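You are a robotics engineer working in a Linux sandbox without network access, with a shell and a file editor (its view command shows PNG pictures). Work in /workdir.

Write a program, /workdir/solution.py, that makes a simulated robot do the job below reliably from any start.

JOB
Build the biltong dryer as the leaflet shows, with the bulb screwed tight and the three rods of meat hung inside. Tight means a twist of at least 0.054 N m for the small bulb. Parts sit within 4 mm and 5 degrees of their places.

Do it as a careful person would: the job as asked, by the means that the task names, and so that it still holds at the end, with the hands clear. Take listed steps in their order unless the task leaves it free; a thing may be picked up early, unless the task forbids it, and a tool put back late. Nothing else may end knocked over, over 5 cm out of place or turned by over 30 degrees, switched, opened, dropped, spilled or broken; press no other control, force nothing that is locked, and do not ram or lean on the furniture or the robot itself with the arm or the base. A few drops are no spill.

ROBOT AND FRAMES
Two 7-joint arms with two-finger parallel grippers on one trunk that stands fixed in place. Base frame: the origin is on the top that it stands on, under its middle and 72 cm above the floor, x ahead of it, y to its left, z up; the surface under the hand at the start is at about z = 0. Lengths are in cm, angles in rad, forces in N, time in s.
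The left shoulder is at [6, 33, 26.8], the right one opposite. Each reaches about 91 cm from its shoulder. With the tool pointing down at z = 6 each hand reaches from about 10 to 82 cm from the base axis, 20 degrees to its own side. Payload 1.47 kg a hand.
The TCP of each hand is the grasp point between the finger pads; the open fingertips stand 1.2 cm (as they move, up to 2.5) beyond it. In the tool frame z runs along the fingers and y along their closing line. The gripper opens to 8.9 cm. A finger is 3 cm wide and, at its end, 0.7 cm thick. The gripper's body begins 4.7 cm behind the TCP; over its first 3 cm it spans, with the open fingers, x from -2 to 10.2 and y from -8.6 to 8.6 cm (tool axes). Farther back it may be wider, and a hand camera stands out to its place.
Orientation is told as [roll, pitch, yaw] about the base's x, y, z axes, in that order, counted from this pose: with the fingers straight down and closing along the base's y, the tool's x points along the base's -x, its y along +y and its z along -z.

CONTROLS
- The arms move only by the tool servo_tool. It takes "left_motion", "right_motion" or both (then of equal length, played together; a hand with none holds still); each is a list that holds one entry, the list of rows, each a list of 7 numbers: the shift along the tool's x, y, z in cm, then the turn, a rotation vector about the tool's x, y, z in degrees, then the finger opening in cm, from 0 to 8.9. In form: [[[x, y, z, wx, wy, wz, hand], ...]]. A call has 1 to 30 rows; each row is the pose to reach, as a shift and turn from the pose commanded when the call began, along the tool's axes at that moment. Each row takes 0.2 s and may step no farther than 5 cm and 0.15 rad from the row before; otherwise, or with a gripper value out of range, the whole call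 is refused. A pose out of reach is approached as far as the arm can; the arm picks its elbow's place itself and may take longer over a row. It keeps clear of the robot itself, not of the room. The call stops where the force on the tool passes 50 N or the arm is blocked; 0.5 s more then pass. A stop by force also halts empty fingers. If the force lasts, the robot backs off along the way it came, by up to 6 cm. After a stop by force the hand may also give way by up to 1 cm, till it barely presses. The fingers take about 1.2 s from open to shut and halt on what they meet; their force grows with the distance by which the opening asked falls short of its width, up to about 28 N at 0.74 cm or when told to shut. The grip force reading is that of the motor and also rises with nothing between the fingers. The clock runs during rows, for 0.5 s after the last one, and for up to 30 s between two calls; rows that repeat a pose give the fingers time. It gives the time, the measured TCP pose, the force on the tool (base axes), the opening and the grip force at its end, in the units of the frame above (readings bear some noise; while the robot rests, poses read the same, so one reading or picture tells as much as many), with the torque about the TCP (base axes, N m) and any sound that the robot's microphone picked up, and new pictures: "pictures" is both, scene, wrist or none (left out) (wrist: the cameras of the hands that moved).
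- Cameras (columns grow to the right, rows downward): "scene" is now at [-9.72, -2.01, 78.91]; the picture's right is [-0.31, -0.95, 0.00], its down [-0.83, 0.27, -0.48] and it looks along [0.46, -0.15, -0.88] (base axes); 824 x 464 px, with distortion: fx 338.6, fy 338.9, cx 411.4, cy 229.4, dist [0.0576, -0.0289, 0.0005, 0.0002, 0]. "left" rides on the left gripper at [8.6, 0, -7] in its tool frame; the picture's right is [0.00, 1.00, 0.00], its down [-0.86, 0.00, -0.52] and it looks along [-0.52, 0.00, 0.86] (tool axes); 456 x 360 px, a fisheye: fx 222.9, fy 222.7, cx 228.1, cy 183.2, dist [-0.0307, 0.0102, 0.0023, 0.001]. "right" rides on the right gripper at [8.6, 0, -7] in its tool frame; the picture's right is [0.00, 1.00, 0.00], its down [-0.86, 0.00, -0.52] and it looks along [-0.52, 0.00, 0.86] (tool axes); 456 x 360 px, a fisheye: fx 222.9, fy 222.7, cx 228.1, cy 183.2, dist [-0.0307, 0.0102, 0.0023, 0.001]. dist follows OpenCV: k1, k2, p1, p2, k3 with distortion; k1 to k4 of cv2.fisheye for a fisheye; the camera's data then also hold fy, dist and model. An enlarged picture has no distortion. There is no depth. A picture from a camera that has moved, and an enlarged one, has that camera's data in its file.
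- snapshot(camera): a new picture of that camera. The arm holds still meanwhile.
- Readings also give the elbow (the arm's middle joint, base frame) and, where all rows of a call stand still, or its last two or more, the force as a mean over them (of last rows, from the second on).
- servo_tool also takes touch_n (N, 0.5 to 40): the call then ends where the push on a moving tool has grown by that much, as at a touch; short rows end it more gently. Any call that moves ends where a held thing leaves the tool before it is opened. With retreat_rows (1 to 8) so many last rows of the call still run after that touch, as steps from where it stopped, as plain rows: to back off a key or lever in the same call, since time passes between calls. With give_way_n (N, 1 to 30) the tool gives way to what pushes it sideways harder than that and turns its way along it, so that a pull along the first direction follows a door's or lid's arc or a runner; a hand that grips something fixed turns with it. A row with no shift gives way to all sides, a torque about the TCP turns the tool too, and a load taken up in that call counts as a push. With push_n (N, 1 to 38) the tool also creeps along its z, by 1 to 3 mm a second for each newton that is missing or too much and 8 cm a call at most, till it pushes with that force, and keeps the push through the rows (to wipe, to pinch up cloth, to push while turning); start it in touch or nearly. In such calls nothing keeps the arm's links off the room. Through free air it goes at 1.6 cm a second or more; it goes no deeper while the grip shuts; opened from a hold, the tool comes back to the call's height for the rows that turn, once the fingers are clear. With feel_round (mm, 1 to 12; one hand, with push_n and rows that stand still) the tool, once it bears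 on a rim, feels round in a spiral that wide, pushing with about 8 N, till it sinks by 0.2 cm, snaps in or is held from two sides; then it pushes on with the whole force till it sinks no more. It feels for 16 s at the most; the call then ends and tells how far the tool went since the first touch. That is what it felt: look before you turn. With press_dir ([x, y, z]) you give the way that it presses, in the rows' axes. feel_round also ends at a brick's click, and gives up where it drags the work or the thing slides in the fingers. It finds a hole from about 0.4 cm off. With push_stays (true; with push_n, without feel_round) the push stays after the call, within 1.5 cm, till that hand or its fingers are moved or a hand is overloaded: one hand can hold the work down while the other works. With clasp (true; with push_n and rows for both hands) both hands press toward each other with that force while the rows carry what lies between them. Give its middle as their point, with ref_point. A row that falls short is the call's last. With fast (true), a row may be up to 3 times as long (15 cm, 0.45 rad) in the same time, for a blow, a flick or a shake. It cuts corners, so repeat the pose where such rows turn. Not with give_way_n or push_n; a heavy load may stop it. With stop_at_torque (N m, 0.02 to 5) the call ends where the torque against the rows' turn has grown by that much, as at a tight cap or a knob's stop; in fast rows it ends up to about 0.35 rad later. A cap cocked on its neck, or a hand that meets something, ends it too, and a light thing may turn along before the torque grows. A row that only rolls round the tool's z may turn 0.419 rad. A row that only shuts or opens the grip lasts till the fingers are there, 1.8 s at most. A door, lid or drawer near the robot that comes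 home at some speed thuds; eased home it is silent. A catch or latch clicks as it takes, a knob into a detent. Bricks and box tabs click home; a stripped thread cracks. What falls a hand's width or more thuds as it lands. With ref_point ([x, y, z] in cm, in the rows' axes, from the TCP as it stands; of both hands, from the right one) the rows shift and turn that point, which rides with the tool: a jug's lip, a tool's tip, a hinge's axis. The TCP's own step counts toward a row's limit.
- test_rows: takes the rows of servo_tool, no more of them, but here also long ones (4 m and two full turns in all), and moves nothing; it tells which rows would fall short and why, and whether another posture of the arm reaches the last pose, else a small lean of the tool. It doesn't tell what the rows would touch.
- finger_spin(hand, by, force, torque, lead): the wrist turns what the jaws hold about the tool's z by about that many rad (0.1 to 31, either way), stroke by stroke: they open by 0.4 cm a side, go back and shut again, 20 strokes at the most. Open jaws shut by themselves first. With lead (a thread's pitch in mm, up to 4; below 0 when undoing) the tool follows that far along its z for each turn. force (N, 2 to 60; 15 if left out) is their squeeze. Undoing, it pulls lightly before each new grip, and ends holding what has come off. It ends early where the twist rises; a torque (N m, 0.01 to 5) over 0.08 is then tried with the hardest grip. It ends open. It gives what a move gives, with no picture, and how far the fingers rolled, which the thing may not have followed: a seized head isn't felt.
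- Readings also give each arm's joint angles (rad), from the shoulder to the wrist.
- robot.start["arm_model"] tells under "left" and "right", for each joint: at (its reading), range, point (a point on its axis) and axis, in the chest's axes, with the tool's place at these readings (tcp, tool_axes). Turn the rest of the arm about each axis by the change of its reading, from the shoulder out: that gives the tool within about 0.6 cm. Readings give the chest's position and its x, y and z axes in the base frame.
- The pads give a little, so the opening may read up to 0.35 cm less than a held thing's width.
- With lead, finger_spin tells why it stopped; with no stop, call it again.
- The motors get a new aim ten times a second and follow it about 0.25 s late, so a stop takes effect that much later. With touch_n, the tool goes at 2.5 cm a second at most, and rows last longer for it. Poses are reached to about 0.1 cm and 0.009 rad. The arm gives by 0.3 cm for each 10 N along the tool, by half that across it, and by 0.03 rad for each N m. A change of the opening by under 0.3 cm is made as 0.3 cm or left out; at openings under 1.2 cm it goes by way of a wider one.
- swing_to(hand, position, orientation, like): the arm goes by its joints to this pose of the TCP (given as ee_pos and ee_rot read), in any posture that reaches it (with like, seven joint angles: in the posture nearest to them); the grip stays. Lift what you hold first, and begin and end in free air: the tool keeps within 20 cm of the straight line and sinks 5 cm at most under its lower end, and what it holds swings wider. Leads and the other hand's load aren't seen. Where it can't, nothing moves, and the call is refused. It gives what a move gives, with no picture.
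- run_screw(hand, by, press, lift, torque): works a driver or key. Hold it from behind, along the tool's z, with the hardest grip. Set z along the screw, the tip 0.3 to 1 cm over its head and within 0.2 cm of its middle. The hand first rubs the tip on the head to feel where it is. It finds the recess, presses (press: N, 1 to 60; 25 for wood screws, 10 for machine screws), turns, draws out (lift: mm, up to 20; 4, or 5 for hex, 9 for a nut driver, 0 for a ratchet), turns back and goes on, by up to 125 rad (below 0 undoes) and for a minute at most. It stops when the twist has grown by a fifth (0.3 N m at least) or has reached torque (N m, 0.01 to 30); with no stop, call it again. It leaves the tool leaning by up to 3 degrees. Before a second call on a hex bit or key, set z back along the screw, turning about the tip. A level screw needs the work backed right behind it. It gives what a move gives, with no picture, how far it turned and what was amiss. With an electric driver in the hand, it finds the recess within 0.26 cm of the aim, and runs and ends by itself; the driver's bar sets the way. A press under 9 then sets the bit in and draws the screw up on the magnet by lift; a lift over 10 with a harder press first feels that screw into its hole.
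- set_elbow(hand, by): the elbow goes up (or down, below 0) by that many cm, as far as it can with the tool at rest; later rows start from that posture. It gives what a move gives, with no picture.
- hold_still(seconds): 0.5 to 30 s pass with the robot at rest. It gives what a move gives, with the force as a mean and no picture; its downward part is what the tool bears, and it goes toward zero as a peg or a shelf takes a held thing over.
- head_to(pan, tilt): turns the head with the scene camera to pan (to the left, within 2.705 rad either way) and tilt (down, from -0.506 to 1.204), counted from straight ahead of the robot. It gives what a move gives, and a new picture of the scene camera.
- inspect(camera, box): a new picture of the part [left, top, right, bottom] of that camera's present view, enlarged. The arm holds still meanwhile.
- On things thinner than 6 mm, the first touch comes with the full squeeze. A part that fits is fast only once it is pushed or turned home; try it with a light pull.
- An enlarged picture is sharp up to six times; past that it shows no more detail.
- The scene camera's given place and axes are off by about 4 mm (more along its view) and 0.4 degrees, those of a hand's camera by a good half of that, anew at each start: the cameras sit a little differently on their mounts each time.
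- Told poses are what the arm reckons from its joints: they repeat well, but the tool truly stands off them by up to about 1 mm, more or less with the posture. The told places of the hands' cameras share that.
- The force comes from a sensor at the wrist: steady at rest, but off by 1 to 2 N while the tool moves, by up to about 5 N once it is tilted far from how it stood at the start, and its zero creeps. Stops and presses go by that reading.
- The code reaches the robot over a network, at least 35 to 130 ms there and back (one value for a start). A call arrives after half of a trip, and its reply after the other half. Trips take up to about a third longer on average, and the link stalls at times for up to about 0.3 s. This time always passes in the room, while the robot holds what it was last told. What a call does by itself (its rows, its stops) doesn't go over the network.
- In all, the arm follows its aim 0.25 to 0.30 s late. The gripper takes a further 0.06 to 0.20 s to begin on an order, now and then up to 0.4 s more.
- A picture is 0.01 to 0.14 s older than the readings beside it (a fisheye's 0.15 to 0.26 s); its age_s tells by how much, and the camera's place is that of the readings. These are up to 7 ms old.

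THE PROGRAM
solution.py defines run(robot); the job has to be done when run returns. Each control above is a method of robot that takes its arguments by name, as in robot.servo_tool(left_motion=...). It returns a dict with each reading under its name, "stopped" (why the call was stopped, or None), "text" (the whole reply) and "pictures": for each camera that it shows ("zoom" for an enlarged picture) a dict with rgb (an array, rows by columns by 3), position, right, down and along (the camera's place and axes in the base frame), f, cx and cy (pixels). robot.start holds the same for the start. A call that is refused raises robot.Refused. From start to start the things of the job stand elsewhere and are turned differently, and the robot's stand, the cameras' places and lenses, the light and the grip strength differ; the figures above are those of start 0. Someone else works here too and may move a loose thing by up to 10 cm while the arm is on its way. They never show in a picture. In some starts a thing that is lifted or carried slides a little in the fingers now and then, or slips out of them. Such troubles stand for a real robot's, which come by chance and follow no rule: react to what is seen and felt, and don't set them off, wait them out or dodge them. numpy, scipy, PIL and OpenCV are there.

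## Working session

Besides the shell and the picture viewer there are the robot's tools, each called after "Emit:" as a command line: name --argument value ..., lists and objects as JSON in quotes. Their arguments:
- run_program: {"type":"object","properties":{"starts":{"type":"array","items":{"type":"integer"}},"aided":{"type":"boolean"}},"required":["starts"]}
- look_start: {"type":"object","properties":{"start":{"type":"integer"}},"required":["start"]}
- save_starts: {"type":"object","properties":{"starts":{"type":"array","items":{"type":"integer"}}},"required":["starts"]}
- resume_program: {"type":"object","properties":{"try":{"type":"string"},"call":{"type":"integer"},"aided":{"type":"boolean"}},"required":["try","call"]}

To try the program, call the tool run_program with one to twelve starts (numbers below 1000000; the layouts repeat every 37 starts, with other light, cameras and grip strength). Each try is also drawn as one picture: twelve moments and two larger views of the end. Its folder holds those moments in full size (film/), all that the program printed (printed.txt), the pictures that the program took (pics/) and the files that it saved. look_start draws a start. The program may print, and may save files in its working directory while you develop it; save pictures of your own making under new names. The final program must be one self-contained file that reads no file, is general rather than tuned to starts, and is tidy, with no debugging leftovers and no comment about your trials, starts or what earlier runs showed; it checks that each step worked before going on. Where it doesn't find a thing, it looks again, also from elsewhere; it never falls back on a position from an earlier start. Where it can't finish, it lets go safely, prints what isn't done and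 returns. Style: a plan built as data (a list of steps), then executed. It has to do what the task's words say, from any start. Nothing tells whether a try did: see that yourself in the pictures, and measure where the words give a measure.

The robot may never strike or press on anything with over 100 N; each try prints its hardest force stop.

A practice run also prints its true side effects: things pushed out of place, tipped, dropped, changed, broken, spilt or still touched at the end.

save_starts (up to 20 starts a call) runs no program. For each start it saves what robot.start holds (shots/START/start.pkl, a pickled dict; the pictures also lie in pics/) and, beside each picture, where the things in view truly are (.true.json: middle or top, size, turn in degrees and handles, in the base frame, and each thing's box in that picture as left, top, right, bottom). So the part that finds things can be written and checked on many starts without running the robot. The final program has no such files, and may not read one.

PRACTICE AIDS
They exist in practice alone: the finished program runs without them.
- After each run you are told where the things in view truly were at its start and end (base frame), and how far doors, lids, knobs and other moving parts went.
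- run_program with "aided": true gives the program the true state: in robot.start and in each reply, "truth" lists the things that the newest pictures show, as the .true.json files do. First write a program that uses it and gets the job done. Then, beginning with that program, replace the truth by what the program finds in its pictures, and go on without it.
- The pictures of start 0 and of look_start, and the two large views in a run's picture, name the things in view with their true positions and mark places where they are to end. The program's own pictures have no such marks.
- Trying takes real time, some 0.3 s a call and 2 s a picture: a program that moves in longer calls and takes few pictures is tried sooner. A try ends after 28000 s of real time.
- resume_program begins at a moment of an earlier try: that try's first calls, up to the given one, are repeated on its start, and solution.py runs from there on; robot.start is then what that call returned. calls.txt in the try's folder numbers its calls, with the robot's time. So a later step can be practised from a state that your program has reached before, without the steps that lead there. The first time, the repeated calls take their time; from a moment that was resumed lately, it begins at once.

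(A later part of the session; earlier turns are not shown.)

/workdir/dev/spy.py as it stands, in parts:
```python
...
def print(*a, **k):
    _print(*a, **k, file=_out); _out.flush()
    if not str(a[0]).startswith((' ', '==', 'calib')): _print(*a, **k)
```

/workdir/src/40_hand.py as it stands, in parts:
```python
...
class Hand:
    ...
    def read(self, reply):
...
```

Emit:
run_program --starts '[27,37,38,39,40,41,42,43,44,45,46,47]'

```text
start 27: the program ran to its end; ended at 957 s after 463 calls; force stops 0; side effects: none; picture: runs/028_start27/film.png
truly, at the start (base frame, cm): dryer base middle [31.0, -3.5, 2.2], turned -90.0 degrees; bulb guard middle [34.7, 42.0, 4.0], turned 0.0 degrees; drip dish middle [22.3, 48.5, 1.9], turned 66.0 degrees; end board middle [48.0, 34.3, 8.1], turned -178.0 degrees; window pane middle [39.4, 34.1, 7.4], turned -88.0 degrees; drip dish middle [24.5, 38.3, 2.0], turned 79.0 degrees; end board middle [52.5, 34.5, 8.1], turned -178.0 degrees; window pane middle [43.6, 34.2, 7.4], turned -88.0 degrees; rod of biltong middle [46.0, -41.6, 8.6], turned -91.0 degrees; rod of biltong middle [50.2, -41.7, 8.6], turned -91.0 degrees; rod of biltong middle [54.4, -41.8, 8.6], turned -91.0 degrees; dryer lid middle [28.4, -46.7, 2.3], turned 125.0 degrees; round fan middle [23.7, 28.8, 2.2], turned -47.0 degrees; small bulb middle [34.1, 29.9, 3.3], turned -88.0 degrees; biltong dryer leaflet middle [54.8, -3.0, 13.3], turned -89.0 degrees; panel rack middle [38.4, 34.1, 1.6], turned -88.0 degrees
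truly, at the end (base frame, cm): dryer base middle [31.0, -3.4, 2.2], turned -91.0 degrees; bulb guard middle [31.2, -3.4, 5.7], turned -120.0 degrees; drip dish middle [31.2, -10.3, 2.3], turned -91.0 degrees; end board middle [31.1, -14.9, 8.4], turned 89.0 degrees; drip dish middle [31.2, 3.3, 2.3], turned 89.0 degrees; end board middle [31.3, 8.1, 8.4], turned -91.0 degrees; window pane middle [25.7, -3.4, 9.1], turned -91.0 degrees; rod of biltong middle [28.1, -3.3, 10.2], turned 89.0 degrees; dryer lid middle [31.6, -3.5, 17.0], turned -89.0 degrees; round fan middle [31.7, -3.4, 18.7], turned -93.0 degrees; rod stand middle [40.9, -41.5, 7.1], turned -91.0 degrees; panel rack middle [38.3, 34.1, 1.6], turned -88.0 degrees
set the right dish in its pocket: the dish was not where it had been

start 37: the program ran to its end; ended at 897 s after 438 calls; force stops 0; side effects: none; picture: runs/028_start37/film.png
truly, at the start (base frame, cm): dryer base middle [31.0, -13.5, 2.2], turned -90.0 degrees; bulb guard middle [14.9, 19.5, 3.3], turned 173.0 degrees; drip dish middle [19.7, 35.7, 1.7], turned -165.0 degrees; end board middle [48.1, 23.0, 8.1], turned 180.0 degrees; window pane middle [39.5, 23.0, 7.4], turned -90.0 degrees; drip dish middle [32.5, 38.8, 1.8], turned 174.0 degrees; end board middle [52.7, 23.0, 8.1], turned 180.0 degrees; window pane middle [43.7, 23.0, 7.4], turned -90.0 degrees; rod of biltong middle [44.6, -51.1, 8.6], turned -88.0 degrees; rod of biltong middle [48.8, -51.0, 8.6], turned -88.0 degrees; rod of biltong middle [53.0, -50.8, 8.6], turned -88.0 degrees; dryer lid middle [23.8, -55.3, 2.3], turned -5.0 degrees; round fan middle [25.5, 16.0, 2.2], turned -90.0 degrees; small bulb middle [34.1, 19.0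, 3.3], turned -90.0 degrees; biltong dryer leaflet middle [53.3, -14.1, 13.3], turned -89.0 degrees; panel rack middle [38.5, 23.0, 1.6], turned -90.0 degrees
truly, at the end (base frame, cm): dryer base middle [31.0, -13.4, 2.2], turned -90.0 degrees; bulb guard middle [31.2, -13.3, 5.7], turned 174.0 degrees; drip dish middle [31.2, -20.2, 2.3], turned 90.0 degrees; end board middle [31.1, -24.9, 8.4], turned 90.0 degrees; drip dish middle [31.2, -6.5, 2.3], turned -89.0 degrees; end board middle [31.1, -1.9, 8.4], turned -90.0 degrees; window pane middle [25.5, -13.4, 9.1], turned -90.0 degrees; rod of biltong middle [27.9, -13.4, 10.2], turned 90.0 degrees; dryer lid middle [31.1, -13.4, 16.6], turned 90.0 degrees; round fan middle [31.1, -13.4, 18.3], turned -135.0 degrees; rod stand middle [39.5, -51.3, 7.1], turned -88.0 degrees; panel rack middle [38.5, 23.0, 1.6], turned -90.0 degrees

start 38: the program ran to its end; ended at 868 s after 437 calls; force stops 0; side effects: none; picture: runs/028_start38/film.png
truly, at the start (base frame, cm): dryer base middle [31.0, -13.5, 2.2], turned -90.0 degrees; bulb guard middle [61.7, 23.4, 3.3], turned -132.0 degrees; drip dish middle [26.2, 39.8, 1.7], turned -177.0 degrees; end board middle [48.1, 23.0, 8.1], turned 180.0 degrees; window pane middle [39.5, 23.0, 7.4], turned -90.0 degrees; drip dish middle [27.6, 29.1, 2.0], turned 97.0 degrees; end board middle [52.7, 23.0, 8.1], turned 180.0 degrees; window pane middle [43.7, 23.0, 7.4], turned -90.0 degrees; rod of biltong middle [36.4, -54.1, 8.6], turned -89.0 degrees; rod of biltong middle [40.6, -54.0, 8.6], turned -89.0 degrees; rod of biltong middle [44.8, -53.9, 8.6], turned -89.0 degrees; dryer lid middle [16.5, -60.1, 2.3], turned -23.0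 degrees; round fan middle [18.9, 16.8, 1.5], turned 45.0 degrees; small bulb middle [34.1, 19.0, 3.3], turned -90.0 degrees; biltong dryer leaflet middle [55.7, -14.8, 13.3], turned -87.0 degrees; panel rack middle [38.5, 23.0, 1.6], turned -90.0 degrees
truly, at the end (base frame, cm): dryer base middle [31.0, -13.3, 2.2], turned -91.0 degrees; bulb guard middle [31.1, -13.3, 5.7], turned -178.0 degrees; drip dish middle [31.0, -20.2, 2.3], turned 88.0 degrees; end board middle [30.8, -24.8, 8.4], turned 89.0 degrees; drip dish middle [31.3, -6.5, 2.3], turned 88.0 degrees; end board middle [31.4, -1.8, 8.4], turned -91.0 degrees; window pane middle [25.5, -13.2, 9.1], turned -91.0 degrees; rod of biltong middle [27.9, -13.2, 10.2], turned 89.0 degrees; dryer lid middle [31.1, -13.3, 16.6], turned 89.0 degrees; round fan middle [31.1, -13.3, 18.3], turned 29.0 degrees; rod stand middle [31.3, -54.1, 7.1], turned -89.0 degrees; panel rack middle [38.3, 23.1, 1.6], turned -90.0 degrees

start 39: the program ran to its end; ended at 864 s after 434 calls; force stops 0; side effects: none; picture: runs/028_start39/film.png
truly, at the start (base frame, cm): dryer base middle [26.0, -8.5, 2.2], turned -90.0 degrees; bulb guard middle [56.9, 26.6, 3.3], turned 130.0 degrees; drip dish middle [22.3, 25.5, 2.0], turned 164.0 degrees; end board middle [43.1, 28.0, 8.1], turned 180.0 degrees; window pane middle [34.5, 28.0, 7.4], turned -90.0 degrees; drip dish middle [25.6, 48.0, 1.3], turned 72.0 degrees; end board middle [47.7, 28.0, 8.1], turned 180.0 degrees; window pane middle [38.7, 28.0, 7.4], turned -90.0 degrees; rod of biltong middle [37.4, -47.9, 8.6], turned -98.0 degrees; rod of biltong middle [41.6, -48.4, 8.6], turned -98.0 degrees; rod of biltong middle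 [45.7, -49.0, 8.6], turned -98.0 degrees; dryer lid middle [24.3, -46.0, 2.3], turned -98.0 degrees; round fan middle [4.4, 21.6, 1.5], turned -60.0 degrees; small bulb middle [29.1, 24.0, 3.3], turned -90.0 degrees; panel rack middle [33.5, 28.0, 1.6], turned -90.0 degrees; biltong dryer leaflet middle [48.5, -8.5, 13.3], turned -90.0 degrees
truly, at the end (base frame, cm): dryer base middle [26.0, -8.2, 2.2], turned -91.0 degrees; bulb guard middle [26.1, -8.2, 5.7], turned 69.0 degrees; drip dish middle [26.1, -15.0, 2.3], turned 89.0 degrees; end board middle [26.0, -19.7, 8.4], turned 89.0 degrees; drip dish middle [26.3, -1.3, 2.3], turned 90.0 degrees; end board middle [26.3, 3.3, 8.4], turned -91.0 degrees; window pane middle [20.6, -8.2, 9.1], turned -91.0 degrees; rod of biltong middle [23.0, -8.1, 10.2], turned 89.0 degrees; dryer lid middle [26.2, -8.3, 16.6], turned -90.0 degrees; round fan middle [26.2, -8.3, 18.3], turned -16.0 degrees; rod stand middle [32.4, -47.2, 7.1], turned -98.0 degrees; panel rack middle [33.5, 28.0, 1.6], turned -90.0 degrees

start 40: the program ran to its end; ended at 957 s after 469 calls; force stops 0; side effects: none; picture: runs/028_start40/film.png
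truly, at the start (base frame, cm): dryer base middle [31.0, -13.5, 2.2], turned -90.0 degrees; bulb guard middle [11.3, 20.9, 3.3], turned -50.0 degrees; drip dish middle [23.9, 37.5, 1.9], turned 76.0 degrees; end board middle [48.1, 23.0, 8.1], turned 180.0 degrees; window pane middle [39.5, 23.0, 7.4], turned -90.0 degrees; drip dish middle [27.3, 25.0, 2.0], turned -90.0 degrees; end board middle [52.7, 23.0, 8.1], turned 180.0 degrees; window pane middle [43.7, 23.0, 7.4], turned -90.0 degrees; rod of biltong middle [42.3, -54.1, 8.6], turned -81.0 degrees; rod of biltong middle [46.5, -53.5, 8.6], turned -81.0 degrees; rod of biltong middle [50.6, -52.8, 8.6], turned -81.0 degrees; dryer lid middle [29.3, -56.2, 2.3], turned -81.0 degrees; round fan middle [25.5, 16.0, 2.2], turned -90.0 degrees; small bulb middle [34.1, 19.0, 3.3], turned -90.0 degrees; biltong dryer leaflet middle [54.0, -15.0, 13.3], turned -87.0 degrees; panel rack middle [38.5, 23.0, 1.6], turned -90.0 degrees
truly, at the end (base frame, cm): dryer base middle [30.9, -13.3, 2.2], turned -90.0 degrees; bulb guard middle [31.1, -13.3, 5.7], turned -9.0 degrees; drip dish middle [31.1, -20.2, 2.3], turned 90.0 degrees; end board middle [31.1, -24.8, 8.4], turned 90.0 degrees; drip dish middle [31.1, -6.6, 2.3], turned -90.0 degrees; end board middle [31.1, -1.9, 8.4], turned -90.0 degrees; window pane middle [25.6, -13.4, 9.1], turned -90.0 degrees; rod of biltong middle [28.0, -13.4, 10.2], turned 90.0 degrees; dryer lid middle [31.1, -13.4, 16.6], turned 90.0 degrees; round fan middle [31.1, -13.4, 18.3], turned -135.0 degrees; rod stand middle [37.3, -54.9, 7.1], turned -81.0 degrees; panel rack middle [38.5, 23.0, 1.6], turned -90.0 degrees
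set the guard over the bulb: the guard was not where it had been

start 41: the program ran to its end; ended at 870 s after 430 calls; force stops 0; side effects: none; picture: runs/028_start41/film.png
truly, at the start (base frame, cm): dryer base middle [31.0, -13.5, 2.2], turned -90.0 degrees; bulb guard middle [61.0, 15.8, 3.3], turned -131.0 degrees; drip dish middle [24.5, 36.6, 2.0], turned 144.0 degrees; end board middle [48.1, 23.0, 8.1], turned 180.0 degrees; window pane middle [39.5, 23.0, 7.4], turned -90.0 degrees; drip dish middle [24.6, 24.6, 2.0], turned -26.0 degrees; end board middle [52.7, 23.0, 8.1], turned 180.0 degrees; window pane middle [43.7, 23.0, 7.4], turned -90.0 degrees; rod of biltong middle [51.4, -51.2, 8.6], turned -89.0 degrees; rod of biltong middle [55.6, -51.2, 8.6], turned -89.0 degrees; rod of biltong middle [59.8, -51.1, 8.6], turned -89.0 degrees; dryer lid middle [34.3, -56.9, 2.3], turned -166.0 degrees; round fan middle [18.0, 13.5, 1.5], turned -90.0 degrees; small bulb middle [34.1, 19.0, 3.3], turned -90.0 degrees; panel rack middle [38.5, 23.0, 1.6], turned -90.0 degrees; biltong dryer leaflet middle [54.5, -14.7, 13.3], turned -90.0 degrees
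truly, at the end (base frame, cm): dryer base middle [31.0, -13.4, 2.2], turned -90.0 degrees; bulb guard middle [31.2, -13.4, 5.7], turned -176.0 degrees; drip dish middle [31.3, -6.6, 2.3], turned 90.0 degrees; end board middle [31.1, -24.9, 8.4], turned 90.0 degrees; drip dish middle [31.2, -20.2, 2.3], turned -91.0 degrees; end board middle [31.2, -1.9, 8.4], turned -90.0 degrees; window pane middle [25.6, -13.4, 9.1], turned -90.0 degrees; rod of biltong middle [28.0, -13.4, 10.2], turned 90.0 degrees; dryer lid middle [31.3, -13.4, 16.6], turned -90.0 degrees; round fan middle [31.3, -13.4, 18.3], turned -119.0 degrees; panel rack middle [38.5, 23.0, 1.6], turned -90.0 degrees; rod stand middle [46.3, -51.3, 7.1], turned -89.0 degrees

start 42: the program ran to its end; ended at 966 s after 479 calls; force stops 0; side effects: none; picture: runs/028_start42/film.png
truly, at the start (base frame, cm): dryer base middle [31.1, -8.5, 2.2], turned -90.0 degrees; bulb guard middle [33.3, 17.0, 4.0], turned -90.0 degrees; drip dish middle [24.6, 43.0, 1.9], turned -56.0 degrees; end board middle [48.1, 28.0, 8.1], turned -180.0 degrees; window pane middle [39.5, 28.0, 7.4], turned -90.0 degrees; drip dish middle [17.0, 22.7, 1.3], turned -11.0 degrees; end board middle [52.7, 28.0, 8.1], turned -180.0 degrees; window pane middle [43.7, 28.0, 7.4], turned -90.0 degrees; rod of biltong middle [45.9, -50.5, 8.6], turned -104.0 degrees; rod of biltong middle [49.9, -51.6, 8.6], turned -104.0 degrees; rod of biltong middle [54.0, -52.6, 8.6], turned -104.0 degrees; dryer lid middle [34.2, -51.1, 2.3], turned -99.0 degrees; round fan middle [34.7, 36.1, 2.2], turned -88.0 degrees; small bulb middle [34.1, 24.0, 3.3], turned -90.0 degrees; biltong dryer leaflet middle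 [53.5, -8.5, 13.3], turned -90.0 degrees; panel rack middle [38.5, 28.0, 1.6], turned -90.0 degrees
truly, at the end (base frame, cm): dryer base middle [30.9, -8.3, 2.2], turned -90.0 degrees; bulb guard middle [31.1, -8.3, 5.7], turned -121.0 degrees; drip dish middle [31.2, -1.4, 2.3], turned -90.0 degrees; end board middle [31.1, -19.7, 8.4], turned 90.0 degrees; drip dish middle [31.1, -15.0, 2.3], turned -91.0 degrees; end board middle [31.0, 3.2, 8.4], turned -90.0 degrees; window pane middle [25.5, -8.2, 9.1], turned -90.0 degrees; rod of biltong middle [27.8, -8.2, 10.2], turned 90.0 degrees; dryer lid middle [30.7, -8.2, 17.0], turned -91.0 degrees; round fan middle [30.7, -8.3, 18.7], turned -102.0 degrees; rod stand middle [40.8, -49.2, 7.1], turned -104.0 degrees; panel rack middle [38.3, 28.0, 1.6], turned -90.0 degrees
set the right dish in its pocket: the dish was not where it had been

start 43: the program ran to its end; ended at 880 s after 449 calls; force stops 0; side effects: none; picture: runs/028_start43/film.png
truly, at the start (base frame, cm): dryer base middle [26.0, -18.5, 2.2], turned -90.0 degrees; bulb guard middle [28.3, 7.0, 4.0], turned -90.0 degrees; drip dish middle [24.4, 26.8, 2.0], turned 89.0 degrees; end board middle [43.1, 18.0, 8.1], turned 180.0 degrees; window pane middle [34.5, 18.0, 7.4], turned -90.0 degrees; drip dish middle [5.2, 18.5, 1.3], turned 161.0 degrees; end board middle [47.7, 18.0, 8.1], turned 180.0 degrees; window pane middle [38.7, 18.0, 7.4], turned -90.0 degrees; rod of biltong middle [38.5, -56.5, 8.6], turned -94.0 degrees; rod of biltong middle [42.7, -56.8, 8.6], turned -94.0 degrees; rod of biltong middle [46.9, -57.0, 8.6], turned -94.0 degrees; dryer lid middle [21.7, -61.4, 2.3], turned 58.0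 degrees; round fan middle [26.4, 36.1, 1.5], turned 124.0 degrees; small bulb middle [29.1, 14.0, 3.3], turned -90.0 degrees; biltong dryer leaflet middle [47.6, -18.5, 13.3], turned -90.0 degrees; panel rack middle [33.5, 18.0, 1.6], turned -90.0 degrees
truly, at the end (base frame, cm): dryer base middle [26.0, -18.4, 2.2], turned -90.0 degrees; bulb guard middle [26.1, -18.4, 5.7], turned -101.0 degrees; drip dish middle [26.1, -11.6, 2.3], turned -90.0 degrees; end board middle [26.2, -29.9, 8.4], turned 90.0 degrees; drip dish middle [26.1, -25.3, 2.3], turned 90.0 degrees; end board middle [26.2, -7.0, 8.4], turned -90.0 degrees; window pane middle [20.7, -18.5, 9.1], turned -90.0 degrees; rod of biltong middle [23.0, -18.4, 10.2], turned 90.0 degrees; dryer lid middle [26.2, -18.4, 16.6], turned 90.0 degrees; round fan middle [26.2, -18.5, 18.3], turned 50.0 degrees; rod stand middle [33.4, -56.1, 7.1], turned -93.0 degrees; panel rack middle [33.4, 18.0, 1.6], turned -90.0 degrees

start 44: the program ran to its end; ended at 906 s after 432 calls; force stops 0; side effects: none; picture: runs/028_start44/film.png
truly, at the start (base frame, cm): dryer base middle [26.0, -13.5, 2.2], turned -90.0 degrees; bulb guard middle [22.1, 15.4, 4.0], turned -73.0 degrees; drip dish middle [22.0, 39.6, 1.7], turned 104.0 degrees; end board middle [43.1, 23.0, 8.1], turned 180.0 degrees; window pane middle [34.5, 23.0, 7.4], turned -90.0 degrees; drip dish middle [22.3, 25.0, 2.0], turned -90.0 degrees; end board middle [47.7, 23.0, 8.1], turned 180.0 degrees; window pane middle [38.7, 23.0, 7.4], turned -90.0 degrees; rod of biltong middle [47.5, -52.3, 8.6], turned -96.0 degrees; rod of biltong middle [51.7, -52.8, 8.6], turned -96.0 degrees; rod of biltong middle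 [55.9, -53.2, 8.6], turned -96.0 degrees; dryer lid middle [26.2, -54.7, 2.3], turned -25.0 degrees; round fan middle [5.7, 14.7, 1.5], turned -95.0 degrees; small bulb middle [29.1, 19.0, 3.3], turned -90.0 degrees; biltong dryer leaflet middle [47.8, -13.7, 13.3], turned -91.0 degrees; panel rack middle [33.5, 23.0, 1.6], turned -90.0 degrees
truly, at the end (base frame, cm): dryer base middle [26.0, -13.4, 2.2], turned -90.0 degrees; bulb guard middle [26.2, -13.4, 5.7], turned -85.0 degrees; drip dish middle [26.2, -20.3, 2.3], turned 90.0 degrees; end board middle [26.2, -24.9, 8.4], turned 90.0 degrees; drip dish middle [26.3, -6.7, 2.3], turned -90.0 degrees; end board middle [26.2, -1.9, 8.4], turned -90.0 degrees; window pane middle [20.6, -13.4, 9.1], turned -90.0 degrees; rod of biltong middle [23.0, -13.4, 10.2], turned 90.0 degrees; dryer lid middle [26.2, -13.4, 16.6], turned 90.0 degrees; round fan middle [26.2, -13.3, 18.3], turned -79.0 degrees; panel rack middle [33.5, 23.0, 1.6], turned -90.0 degrees; rod stand middle [42.3, -51.8, 7.1], turned -96.0 degrees

start 45: the program ran to its end; ended at 883 s after 427 calls; force stops 0; side effects: none; picture: runs/028_start45/film.png
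truly, at the start (base frame, cm): dryer base middle [31.0, -13.5, 2.2], turned -90.0 degrees; bulb guard middle [33.2, 14.0, 4.0], turned -93.0 degrees; drip dish middle [20.1, 37.5, 1.7], turned 54.0 degrees; end board middle [48.4, 24.4, 8.1], turned 177.0 degrees; window pane middle [39.8, 24.7, 7.4], turned -93.0 degrees; drip dish middle [31.4, 34.8, 2.0], turned 29.0 degrees; end board middle [53.0, 24.2, 8.1], turned 177.0 degrees; window pane middle [44.0, 24.6, 7.4], turned -93.0 degrees; rod of biltong middle [42.9, -53.4, 8.6], turned -99.0 degrees; rod of biltong middle [47.1, -54.1, 8.6], turned -99.0 degrees; rod of biltong middle [51.2, -54.7, 8.6], turned -99.0 degrees; dryer lid middle [29.9, -51.3, 2.3], turned -99.0 degrees; round fan middle [25.5, 18.4, 2.2], turned -93.0 degrees; small bulb middle [34.3, 21.0, 3.3], turned -93.0 degrees; biltong dryer leaflet middle [52.9, -13.0, 13.3], turned -88.0 degrees; panel rack middle [38.8, 24.8, 1.6], turned -93.0 degrees
truly, at the end (base frame, cm): dryer base middle [31.0, -13.5, 2.2], turned -90.0 degrees; bulb guard middle [31.2, -13.5, 5.7], turned -122.0 degrees; drip dish middle [31.2, -6.7, 2.3], turned 90.0 degrees; end board middle [31.2, -25.0, 8.4], turned 90.0 degrees; drip dish middle [31.2, -20.3, 2.3], turned 90.0 degrees; end board middle [31.1, -1.9, 8.4], turned -90.0 degrees; window pane middle [25.6, -13.4, 9.1], turned -90.0 degrees; rod of biltong middle [28.0, -13.4, 10.2], turned 90.0 degrees; dryer lid middle [31.2, -13.4, 16.6], turned -90.0 degrees; round fan middle [31.2, -13.4, 18.3], turned -123.0 degrees; rod stand middle [38.0, -52.6, 7.1], turned -99.0 degrees; panel rack middle [38.8, 24.8, 1.6], turned -93.0 degrees

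start 46: the program ran to its end; ended at 913 s after 427 calls; force stops 0; side effects: none; picture: runs/028_start46/film.png
truly, at the start (base frame, cm): dryer base middle [31.1, 1.5, 2.2], turned -90.0 degrees; bulb guard middle [34.1, 28.4, 4.0], turned -90.0 degrees; drip dish middle [34.0, 51.2, 2.0], turned -28.0 degrees; end board middle [49.0, 39.3, 8.1], turned 180.0 degrees; window pane middle [40.4, 39.4, 7.4], turned -90.0 degrees; drip dish middle [25.5, 39.1, 2.0], turned -91.0 degrees; end board middle [53.6, 39.3, 8.1], turned 180.0 degrees; window pane middle [44.6, 39.3, 7.4], turned -90.0 degrees; rod of biltong middle [47.1, -39.5, 8.6], turned -102.0 degrees; rod of biltong middle [51.2, -40.3, 8.6], turned -102.0 degrees; rod of biltong middle [55.3, -41.2, 8.6], turned -102.0 degrees; dryer lid middle [25.8, -40.5, 2.1], turned 82.0 degrees; round fan middle [22.5, 52.4, 2.1], turned 122.0 degrees; small bulb middle [35.0, 35.4, 3.3], turned -90.0 degrees; biltong dryer leaflet middle [56.0, 1.3, 13.3], turned -87.0 degrees; panel rack middle [39.4, 39.4, 1.6], turned -90.0 degrees
truly, at the end (base frame, cm): dryer base middle [31.0, 1.5, 2.2], turned -90.0 degrees; bulb guard middle [31.2, 1.5, 5.7], turned -125.0 degrees; drip dish middle [31.3, -5.3, 2.3], turned 90.0 degrees; end board middle [31.1, -10.0, 8.4], turned 90.0 degrees; drip dish middle [31.3, 8.4, 2.3], turned -90.0 degrees; end board middle [31.2, 13.0, 8.4], turned -90.0 degrees; window pane middle [25.6, 1.5, 9.1], turned -90.0 degrees; rod of biltong middle [27.8, 1.5, 10.2], turned 90.0 degrees; dryer lid middle [31.2, 1.5, 16.6], turned 90.0 degrees; round fan middle [31.3, 1.5, 18.3], turned 18.0 degrees; rod stand middle [42.0, -38.4, 7.1], turned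 -101.0 degrees; panel rack middle [39.4, 39.4, 1.6], turned -90.0 degrees

start 47: the program ran to its end; ended at 877 s after 455 calls; force stops 0; side effects: none; picture: runs/028_start47/film.png
truly, at the start (base frame, cm): dryer base middle [31.0, -13.5, 2.2], turned -90.0 degrees; bulb guard middle [38.0, 5.7, 3.3], turned -14.0 degrees; drip dish middle [17.6, 39.7, 1.3], turned -130.0 degrees; end board middle [48.1, 23.0, 8.1], turned 180.0 degrees; window pane middle [39.5, 23.0, 7.4], turned -90.0 degrees; drip dish middle [27.3, 25.0, 2.0], turned -90.0 degrees; end board middle [52.7, 23.0, 8.1], turned 180.0 degrees; window pane middle [43.7, 23.0, 7.4], turned -90.0 degrees; rod of biltong middle [44.6, -54.2, 8.6], turned -95.0 degrees; rod of biltong middle [48.8, -54.5, 8.6], turned -95.0 degrees; rod of biltong middle [53.0, -54.9, 8.6], turned -95.0 degrees; dryer lid middle [23.8, -52.9, 2.3], turned 160.0 degrees; round fan middle [25.5, 16.0, 2.2], turned -90.0 degrees; small bulb middle [34.1, 19.0, 3.3], turned -90.0 degrees; biltong dryer leaflet middle [53.5, -13.5, 13.3], turned -90.0 degrees; panel rack middle [38.5, 23.0, 1.6], turned -90.0 degrees
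truly, at the end (base frame, cm): dryer base middle [31.0, -13.4, 2.2], turned -90.0 degrees; bulb guard middle [31.2, -13.4, 5.7], turned -30.0 degrees; drip dish middle [31.1, -20.3, 2.3], turned 90.0 degrees; end board middle [31.2, -24.9, 8.4], turned 90.0 degrees; drip dish middle [31.3, -6.5, 2.3], turned -90.0 degrees; end board middle [31.2, -1.9, 8.4], turned -90.0 degrees; window pane middle [25.8, -13.4, 9.1], turned -90.0 degrees; rod of biltong middle [28.0, -13.3, 10.2], turned 90.0 degrees; dryer lid middle [31.2, -13.4, 16.6], turned -90.0 degrees; round fan middle [31.2, -13.4, 18.3], turned -150.0 degrees; rod stand middle [39.6, -53.7, 7.1], turned -95.0 degrees; panel rack middle [38.4, 23.0, 1.6], turned -90.0 degrees
```

```bash
cd /workdir; python3 dev/sum.py 028; for s in 27 42; do echo "## $s"; awk "/== step 11 /{p=1} /== step 12 /{p=0} p" runs/028_start$s/log.txt | sed -e 's/the force on.*//' -e "s/'//g" | cut -c1-230; done; for d in runs/028_start* runs/024_start*; do echo "$(basename $d) $(awk '/== step 11 /{p=1} /== step 12 /{p=0} p' $d/log.txt | grep -E 'lowered|placed|held' | sed -e 's/.*held/held/' -e "s/\[(.*//" -e "s/'//g"| tr '\n' ' ' | tr -s ' ' | cut -c1-200)"; done
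```

```text
start27 survey nr0 tnp0 calls47 | 3:FAIL1,ex0.45,near0.09 4:low×2 11:base0.56,err0.32/0.06 12:err0.30/0.06
start37 survey nr0 tnp0 calls45 | 0:ex0.50 4:low×2
start38 survey nr0 tnp0 calls47 | 5:low×2
start39 survey nr0 tnp0 calls45 | 
start40 survey nr0 tnp0 calls48 | 1:nr1,FAIL1,ex0.18 7:low×2
start41 survey nr0 tnp0 calls44 | 6:low×2
start42 survey nr0 tnp0 calls42 | 3:FAIL1,near0.11 5:low×2 7:low×5 11:err0.36/0.06 12:err0.37/0.06
start43 survey nr0 tnp0 calls46 | 3:nr11 5:low×2
start44 survey nr0 tnp0 calls46 | 2:err0.28/0.00 11:base0.57
start45 survey nr0 tnp0 calls47 | 
start46 survey nr0 tnp0 calls48 | 
start47 survey nr0 tnp0 calls45 | 3:nr20,or2 7:low×2
## 27
== step 11 put on the lid calls 405 cpu 304 [-0.007, 0.442]
  take right (28.32 -46.61 4.74 y50.2 t1.2) put (31.19 -3.47 19.10 y-165.8 t0.0)
   examine lid 0.71 0.72 0.71 (28.41 -46.61 0.79 y35.2 t1.2) -> (28.30 -46.67 0.77 y34.9 t0.3) 158
   examine lid 0.77 (28.30 -46.67 0.77 y34.9 t0.3) -> (28.27 -46.64 0.76 y35.0 t0.2) 160
   near 0.79
   gripped 870.6 [28.2, -46.6, 4.78] F [-1.0, -0.3, 0.7] T [0.12, 0.09, 0.02] w 5.36   
   examine lid 0.80 (28.27 -46.64 0.76 y35.0 t0.2) -> (28.26 -46.59 0.71 y35.3 t0.7) 161
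   base 0.68 (31.22 -3.46 0.01 y-0.4 t0.2)
   sight (31.17 -3.48 0.01 y-0.7 t0.2) held 0.79 [ 0.057 -0.027 -0.043 -0.002  0.001  0.002] [0.64, 0.82, 0.91] [(31.50 -15.05 1.03 y-89.7 t0.7), (31.38 8.05 1.04 y89.4 t0.1)] 162
   stop 891.1 [31.54, -3.51, 19.45] F [-0.2, 0.5, -2.3] T [0.02, -0.05, -0.03] w 5.36 
   lowered to 0.43 (0, 0)
   base 0.56 (31.15 -3.43 0.01 y-0.6 t0.2)
   examine lid 0.85 0.85 (31.49 -3.47 15.11 y-179.1 t0.0) -> (31.47 -3.54 15.42 y-179.3 t3.7) 167
   placed [ 0.025  0.067  0.31   0.    -0.064 -0.003]
## 42
== step 11 put on the lid calls 423 cpu 303 [0.042, 0.187]
  take right (34.14 -51.09 4.67 y141.3 t0.1) put (31.05 -8.26 19.09 y150.0 t0.0)
   examine lid 0.85 0.69 0.85 (34.13 -51.09 0.71 y-8.7 t0.1) -> (33.94 -51.02 0.75 y-8.7 t0.3) 170
   examine lid 0.92 (33.94 -51.02 0.75 y-8.7 t0.3) -> (33.94 -51.03 0.79 y-8.8 t0.3) 172
   near 0.94
   gripped 887.3 [33.96, -51.03, 4.77] F [-0.4, 2.2, 2.5] T [-0.02, -0.05, 0.09] w 5.53   
   examine lid 0.83 (33.94 -51.03 0.79 y-8.8 t0.3) -> (33.96 -51.03 0.78 y-8.8 t0.1) 173
   base 0.76 (31.04 -8.25 0.02 y0.1 t0.1)
   sight (31.04 -8.25 0.02 y0.0 t0.1) held 0.86 [ 0.011  0.007 -0.028  0.001  0.004  0.001] [0.85, 0.84, 0.96] [(30.75 -19.55 0.96 y-89.6 t1.1), (31.02 3.26 1.06 y90.0 t0.1)] 174
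   stop 901.8 [30.78, -8.13, 19.45] F [-0.2, 0.1, -2.1] T [-0.13, -0.01, -0.02] w 5.53 
   lowered to 0.40 (0, 0)
   base 0.61 (31.04 -8.25 0.00 y0.1 t0.1)
   examine lid 0.87 0.85 (30.78 -8.08 15.10 y-1.3 t0.0) -> (30.83 -8.22 15.43 y-1.1 t3.3) 179
   placed [ 0.048 -0.14   0.327  0.002 -0.057  0.004]
028_start27 held 0.79 [ 0.057 -0.027 -0.043 -0.002 0.001 0.002] [0.64, 0.82, 0.91] [(31.50 -15.05 1.03 y-89.7 t0.7), (31.38 8.05 1.04 y89.4 t0.1)] 162 lowered to 0.43 (0, 0) placed [ 0.025 0.067 0.31 0. -0.064 -0
028_start37 held 0.83 [ 0.043 -0.041 -0.104 0.006 0.001 0.002] [0.81, 0.82, 0.95] [(31.22 -24.91 0.91 y-89.6 t0.2), (31.05 -1.87 1.07 y90.0 t0.4)] 153 lowered to 0.00 (0, 0) placed [-0.014 0.002 -0.024 -0.001 -0.
028_start38 held 0.85 [ 0.01 0.043 -0.004 -0.001 0.003 0.003] [0.83, 0.84, 0.95] [(31.11 -24.92 0.92 y-90.6 t0.4), (31.46 -1.88 0.98 y88.3 t0.1)] 153 lowered to 0.01 (0, 0) placed [ 0.092 -0.02 0.016 -0.001 0. -0
028_start39 held 0.87 [-0.038 -0.008 -0.163 -0.001 0.003 0.001] [0.79, 0.88, 0.97] [(26.14 -19.84 1.01 y-90.0 t0.2), (26.30 3.26 1.07 y89.4 t0.1)] 150 lowered to 0.02 (0, 0) placed [-0.051 -0.098 0.002 0.001 0.00
028_start40 held 0.77 [ 0.059 -0.016 -0.011 -0.006 -0.001 0.003] [0.61, 0.78, 0.96] [(31.21 -24.98 0.99 y-89.8 t0.2), (31.10 -1.94 1.03 y89.6 t0.1)] 160 lowered to 0.25 (0, 0) placed [ 0.051 0.06 -0.019 0.001 -0.
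028_start41 held 0.81 [-0.061 -0.03 -0.11 0.003 0.009 0.002] [0.62, 0.90, 0.97] [(31.35 -24.97 1.07 y-89.4 t0.1), (31.19 -1.89 1.11 y90.0 t0.0)] 153 lowered to -0.03 (0, 0) placed [ 0.024 0.095 -0.055 0.001 0.001
028_start42 held 0.86 [ 0.011 0.007 -0.028 0.001 0.004 0.001] [0.85, 0.84, 0.96] [(30.75 -19.55 0.96 y-89.6 t1.1), (31.02 3.26 1.06 y90.0 t0.1)] 174 lowered to 0.40 (0, 0) placed [ 0.048 -0.14 0.327 0.002 -0.057 
028_start43 held 0.84 [-0.007 -0.05 0.375 -0. 0.008 -0.008] [0.80, 0.84, 0.92] [(26.38 -30.18 1.04 y-89.3 t0.3), (26.20 -7.07 1.01 y90.1 t0.2)] 153 lowered to 0.01 (0, 0) placed [-0.051 -0.049 -0.025 -0.002 0.001
028_start44 held 0.79 [ 0.074 0.041 -0.12 -0.001 0.003 0.004] [0.74, 0.77, 0.94] [(26.30 -24.94 0.98 y-89.5 t0.2), (26.22 -1.91 1.05 y89.9 t0.2)] 150 lowered to 0.05 (0, 0) placed [ 0.092 -0.023 0.007 -0. -0.002 
028_start45 held 0.87 [ 0.074 -0.01 -0.064 0.001 0.006 -0. ] [0.82, 0.87, 0.96] [(31.19 -24.81 1.11 y-90.5 t0.1), (31.16 -1.92 1.09 y90.1 t0.1)] 150 lowered to -0.07 (0, 0) placed [ 0.04 -0.001 -0.104 0. 0. 0.001
028_start46 held 0.84 [ 0.215 -0.005 0.696 -0.005 -0.001 -0.008] [0.83, 0.83, 0.91] [(31.19 -10.02 0.96 y-89.7 t0.2), (31.26 13.10 1.00 y90.4 t0.1)] 150 lowered to 0.06 (0, 0) placed [ 0.071 -0.002 0.008 -0. 0.00
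028_start47 held 0.83 [0.063 0.02 0.021 0.003 0.005 0.006] [0.74, 0.83, 0.97] [(31.23 -24.59 1.00 y-90.6 t0.9), (31.25 -1.94 0.99 y89.7 t0.0)] 153 lowered to 0.01 (0, 0) placed [-0.032 0.006 0.039 0. -0.001 0.003
024_start13 held 0.87 [ 0.069 -0.037 0.435 -0. 0.001 0.011] [0.88, 0.86, 0.95] [(31.42 -24.92 1.01 y-88.4 t0.2), (31.21 -2.00 0.92 y89.9 t0.1)] 157 lowered to 0.26 (0, 0) placed [ 0.062 0.098 -0.015 0.001 -0.002 
024_start16 held 0.80 [ 0.092 -0.021 0.418 -0.003 0.004 0.001] [0.63, 0.88, 0.93] [(31.24 -19.99 0.95 y-89.5 t0.3), (31.24 3.03 0.98 y89.8 t0.0)] 156 lowered to -0.00 (0, 0) placed [-0.009 -0.069 -0.009 0. 0.002 
024_start19 held 0.81 [ 0.007 0.02 0.571 -0.001 0.005 -0.005] [0.70, 0.86, 0.94] [(31.24 -25.17 1.04 y-89.5 t0.1), (31.06 -2.07 1.05 y90.0 t0.0)] 170 lowered to -0.08 (0, 0) placed [ 0.02 -0.033 -0.022 -0.001 0.0
024_start24 held thing left the tool; the comman held 0.83 [-0.018 0.008 0.513 0.005 0.005 -0.002] [0.80, 0.80, 0.98] [(30.23 -14.54 0.97 y-100.9 t0.4), (34.39 8.16 1.02 y78.9 t0.1)] 154 lowered to 0.07 (0, 0) pl
024_start26 held 0.80 [-0.025 0.033 -0.052 0. -0.002 0.002] [0.73, 0.77, 0.95] [(26.56 -19.64 0.97 y-92.6 t0.3), (27.64 3.51 1.05 y86.9 t0.1)] 153 lowered to 0.25 (0, 0) placed [ 0.081 0.004 -0.037 -0.002 -0.003 
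024_start27 
024_start28 held 0.80 [-0.096 0.008 0.029 0.004 0.006 -0.001] [0.65, 0.86, 0.90] [(31.35 -25.20 1.05 y-89.6 t0.2), (31.16 -2.02 1.06 y89.7 t0.1)] 170 lowered to 0.02 (0, 0) placed [-0.056 -0.032 -0.046 -0.008 -0.
024_start29 held 0.86 [-0.012 0.032 -0.02 0.003 0.012 0.001] [0.84, 0.85, 0.96] [(31.29 -25.08 0.98 y-89.4 t0.3), (31.14 -2.08 1.00 y89.8 t0.1)] 150 lowered to -0.03 (0, 0) placed [ 0.016 -0.017 -0.025 -0.001 0.0
024_start31 held 0.89 [-0.003 -0.008 0.001 0.001 0.007 -0.005] [0.93, 0.83, 0.95] [(31.38 -25.20 0.92 y-89.5 t0.0), (31.12 -2.06 0.95 y89.8 t0.1)] 162 lowered to 0.00 (0, 0) placed [ 0.196 0.003 -0.075 -0. 0.001 
024_start32 held 0.82 [ 0.071 0.013 0.019 -0.002 0.006 -0.002] [0.73, 0.84, 0.93] [(31.30 -24.99 1.03 y-89.4 t0.2), (31.18 -1.97 1.05 y89.6 t0.0)] 158 lowered to -0.03 (0, 0) placed [ 0.02 0.07 0.008 0. 0.001 -0.
024_start33 held 0.73 [-0.222 -0.011 -0.037 0.003 0.019 -0.003] [0.64, 0.70, 0.99] [(26.21 -20.09 0.97 y-89.5 t0.4), (26.19 2.98 1.07 y90.2 t0.1)] 150 lowered to 0.07 (0, 0) placed [-0.109 0.009 0.038 -0.001 0. -
024_start35 held 0.82 [-0.049 0.005 -0.055 -0.006 -0.002 0.001] [0.85, 0.79, 0.93] [(26.07 -30.01 1.09 y-89.8 t0.2), (26.20 -7.14 1.11 y90.0 t0.4)] 153 lowered to 0.06 (0, 0) placed [-0.043 0.039 -0.036 0.001 -0.
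```

```bash
cd /workdir && cat > dev/errs.py <<'E'
import glob,re,collections,sys,numpy as np
np.set_printoptions(precision=3,suppress=True,linewidth=200)
E=collections.defaultdict(list); Lw=collections.defaultdict(list); first=collections.defaultdict(list)
names='bulb guard dish dish board board pane pane rod rod rod lid fan'.split()
for pat in sys.argv[1:]:
  for d in sorted(glob.glob(f'/workdir/runs/{pat}_start*')):
    for p in open(d+'/log.txt').read().split('== step ')[1:]:
        k=names[int(p.split()[0])]
        m=re.findall(r'placed \[(.*?)\]',p); l=re.findall(r'lowered to (\S+)',p)
        if m: e=np.array(m[-1].split(),float); E[k].append((np.hypot(*e[:2]),e[2],np.hypot(*e[3:5]),abs(e[5])))
        if l: Lw[k].append(float(l[-1])); first[k].append(len(l))
for k,v in E.items():
    v=np.array(v); s=np.sort(v,axis=0)
    print(k.ljust(6),len(v),'xy',s[-3:,0],'z',s[0,1].round(2),s[-3:,1],'tilt',s[-3:,2],'yaw',s[-1:,3],'lowered',np.sort(Lw[k])[[0,-4,-3,-2,-1]],'tries',np.bincount(first[k])[1:])
E
python3 dev/errs.py 024 028; for s in 27 42 40; do awk '/== step [13] /{p=1} /== step [24] /{p=0} p' runs/028_start$s/log.txt | grep -B6 -A1 "  failed" | cut -c1-170; done
```

```text
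bulb   24 xy [0.034 0.036 0.045] z -0.12 [-0.043 -0.016  0.112] tilt [0.007 0.008 0.008] yaw [0.] lowered [0.44 0.73 0.73 0.75 0.77] tries [24]
guard  24 xy [0.098 0.098 0.104] z -0.2 [-0.102 -0.1   -0.091] tilt [0.007 0.009 0.012] yaw [0.002] lowered [-0.25 -0.16 -0.15 -0.14 -0.12] tries [24]
dish   47 xy [0.182 0.203 0.251] z -0.1 [0.132 0.146 0.239] tilt [0.022 0.024 0.024] yaw [0.012] lowered [-0.08  0.46  0.53  0.88  0.95] tries [47]
board  46 xy [0.106 0.115 0.124] z -0.01 [0.121 0.135 0.146] tilt [0.005 0.005 0.005] yaw [0.008] lowered [-0.13  0.07  0.07  0.11  0.12] tries [39  6  1]
pane   46 xy [0.238 0.241 0.255] z -0.13 [0.043 0.086 0.091] tilt [0.014 0.014 0.014] yaw [0.004] lowered [-0.2   0.1   0.1   0.1   0.11] tries [36  7  1  0  2]
rod    69 xy [0.143 0.146 0.16 ] z -0.12 [0.12  0.128 0.162] tilt [0.006 0.006 0.008] yaw [0.008] lowered [-0.14  0.14  0.15  0.19  0.23] tries [69]
lid    23 xy [0.116 0.148 0.196] z -0.1 [0.052 0.31  0.327] tilt [0.008 0.057 0.064] yaw [0.012] lowered [-0.08  0.25  0.26  0.4   0.43] tries [23]
fan    23 xy [0.125 0.131 0.175] z -0.18 [0.059 0.278 0.331] tilt [0.011 0.06  0.061] yaw [0.002] lowered [-0.16  0.24  0.26  0.35  0.36] tries [23]
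   placed [-0.047  0.045 -0.149 -0.002 -0.003  0.   ]
== step 3 set the right dish in its pocket calls 144 cpu 110 [0.232, -0.321]
  take left (23.51 51.58 3.49 y-24.1 t6.7) put (31.03 -12.89 4.44 y179.3 t0.1)
   examine dish 0.53 0.51 0.53 (22.37 48.74 0.37 y-24.1 t6.7) -> (22.32 48.44 0.64 y-24.4 t7.3) 50
   examine dish 0.45 (22.32 48.44 0.64 y-24.4 t7.3) -> (22.32 48.42 0.62 y-24.4 t7.5) 52
   near 0.09
   failed 377.7 [23.44, 51.84, 8.2] F [0.2, 0.4, 0.6] T [-0.04, 0.05, 0.01] w 2.6   
set the right dish in its pocket: the dish was not where it had been
   placed [ 0.    -0.01  -0.111  0.003  0.     0.   ]
== step 3 set the right dish in its pocket calls 143 cpu 106 [0.436, -0.367]
  take left (16.00 18.69 3.69 y168.2 t18.8) put (26.66 -15.04 4.82 y89.9 t14.9)
   examine dish 0.88 0.91 0.67 (16.64 23.03 -0.09 y78.2 t3.9) -> (16.89 22.70 0.04 y78.8 t0.4) 50
   examine dish 0.52 (16.89 22.70 0.04 y78.8 t0.4) -> (16.90 22.69 0.05 y78.8 t0.4) 52
   near 0.11
   failed 364.6 [17.19, 18.12, 8.17] F [0.1, 0.1, 1.3] T [-0.04, -0.01, 0.0] w 2.6   
set the right dish in its pocket: the dish was not where it had been
== step 1 set the guard over the bulb calls 92 cpu 87 [0.33, -0.284]
  take left (11.34 20.94 6.11 y120.0 t29.2) put (31.03 -13.30 8.73 y119.8 t29.7)
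   examine guard 0.18 0.15 0.15 (11.36 20.88 -0.21 y0.0 t0.6) -> (13.00 21.61 -0.19 y0.0 t14.6) 27
   failed 272.1 [13.27, 17.55, 13.09] F [0.2, -0.7, -0.3] T [0.11, 0.04, -0.01] w 7.19   
set the guard over the bulb: the guard was not where it had been
```

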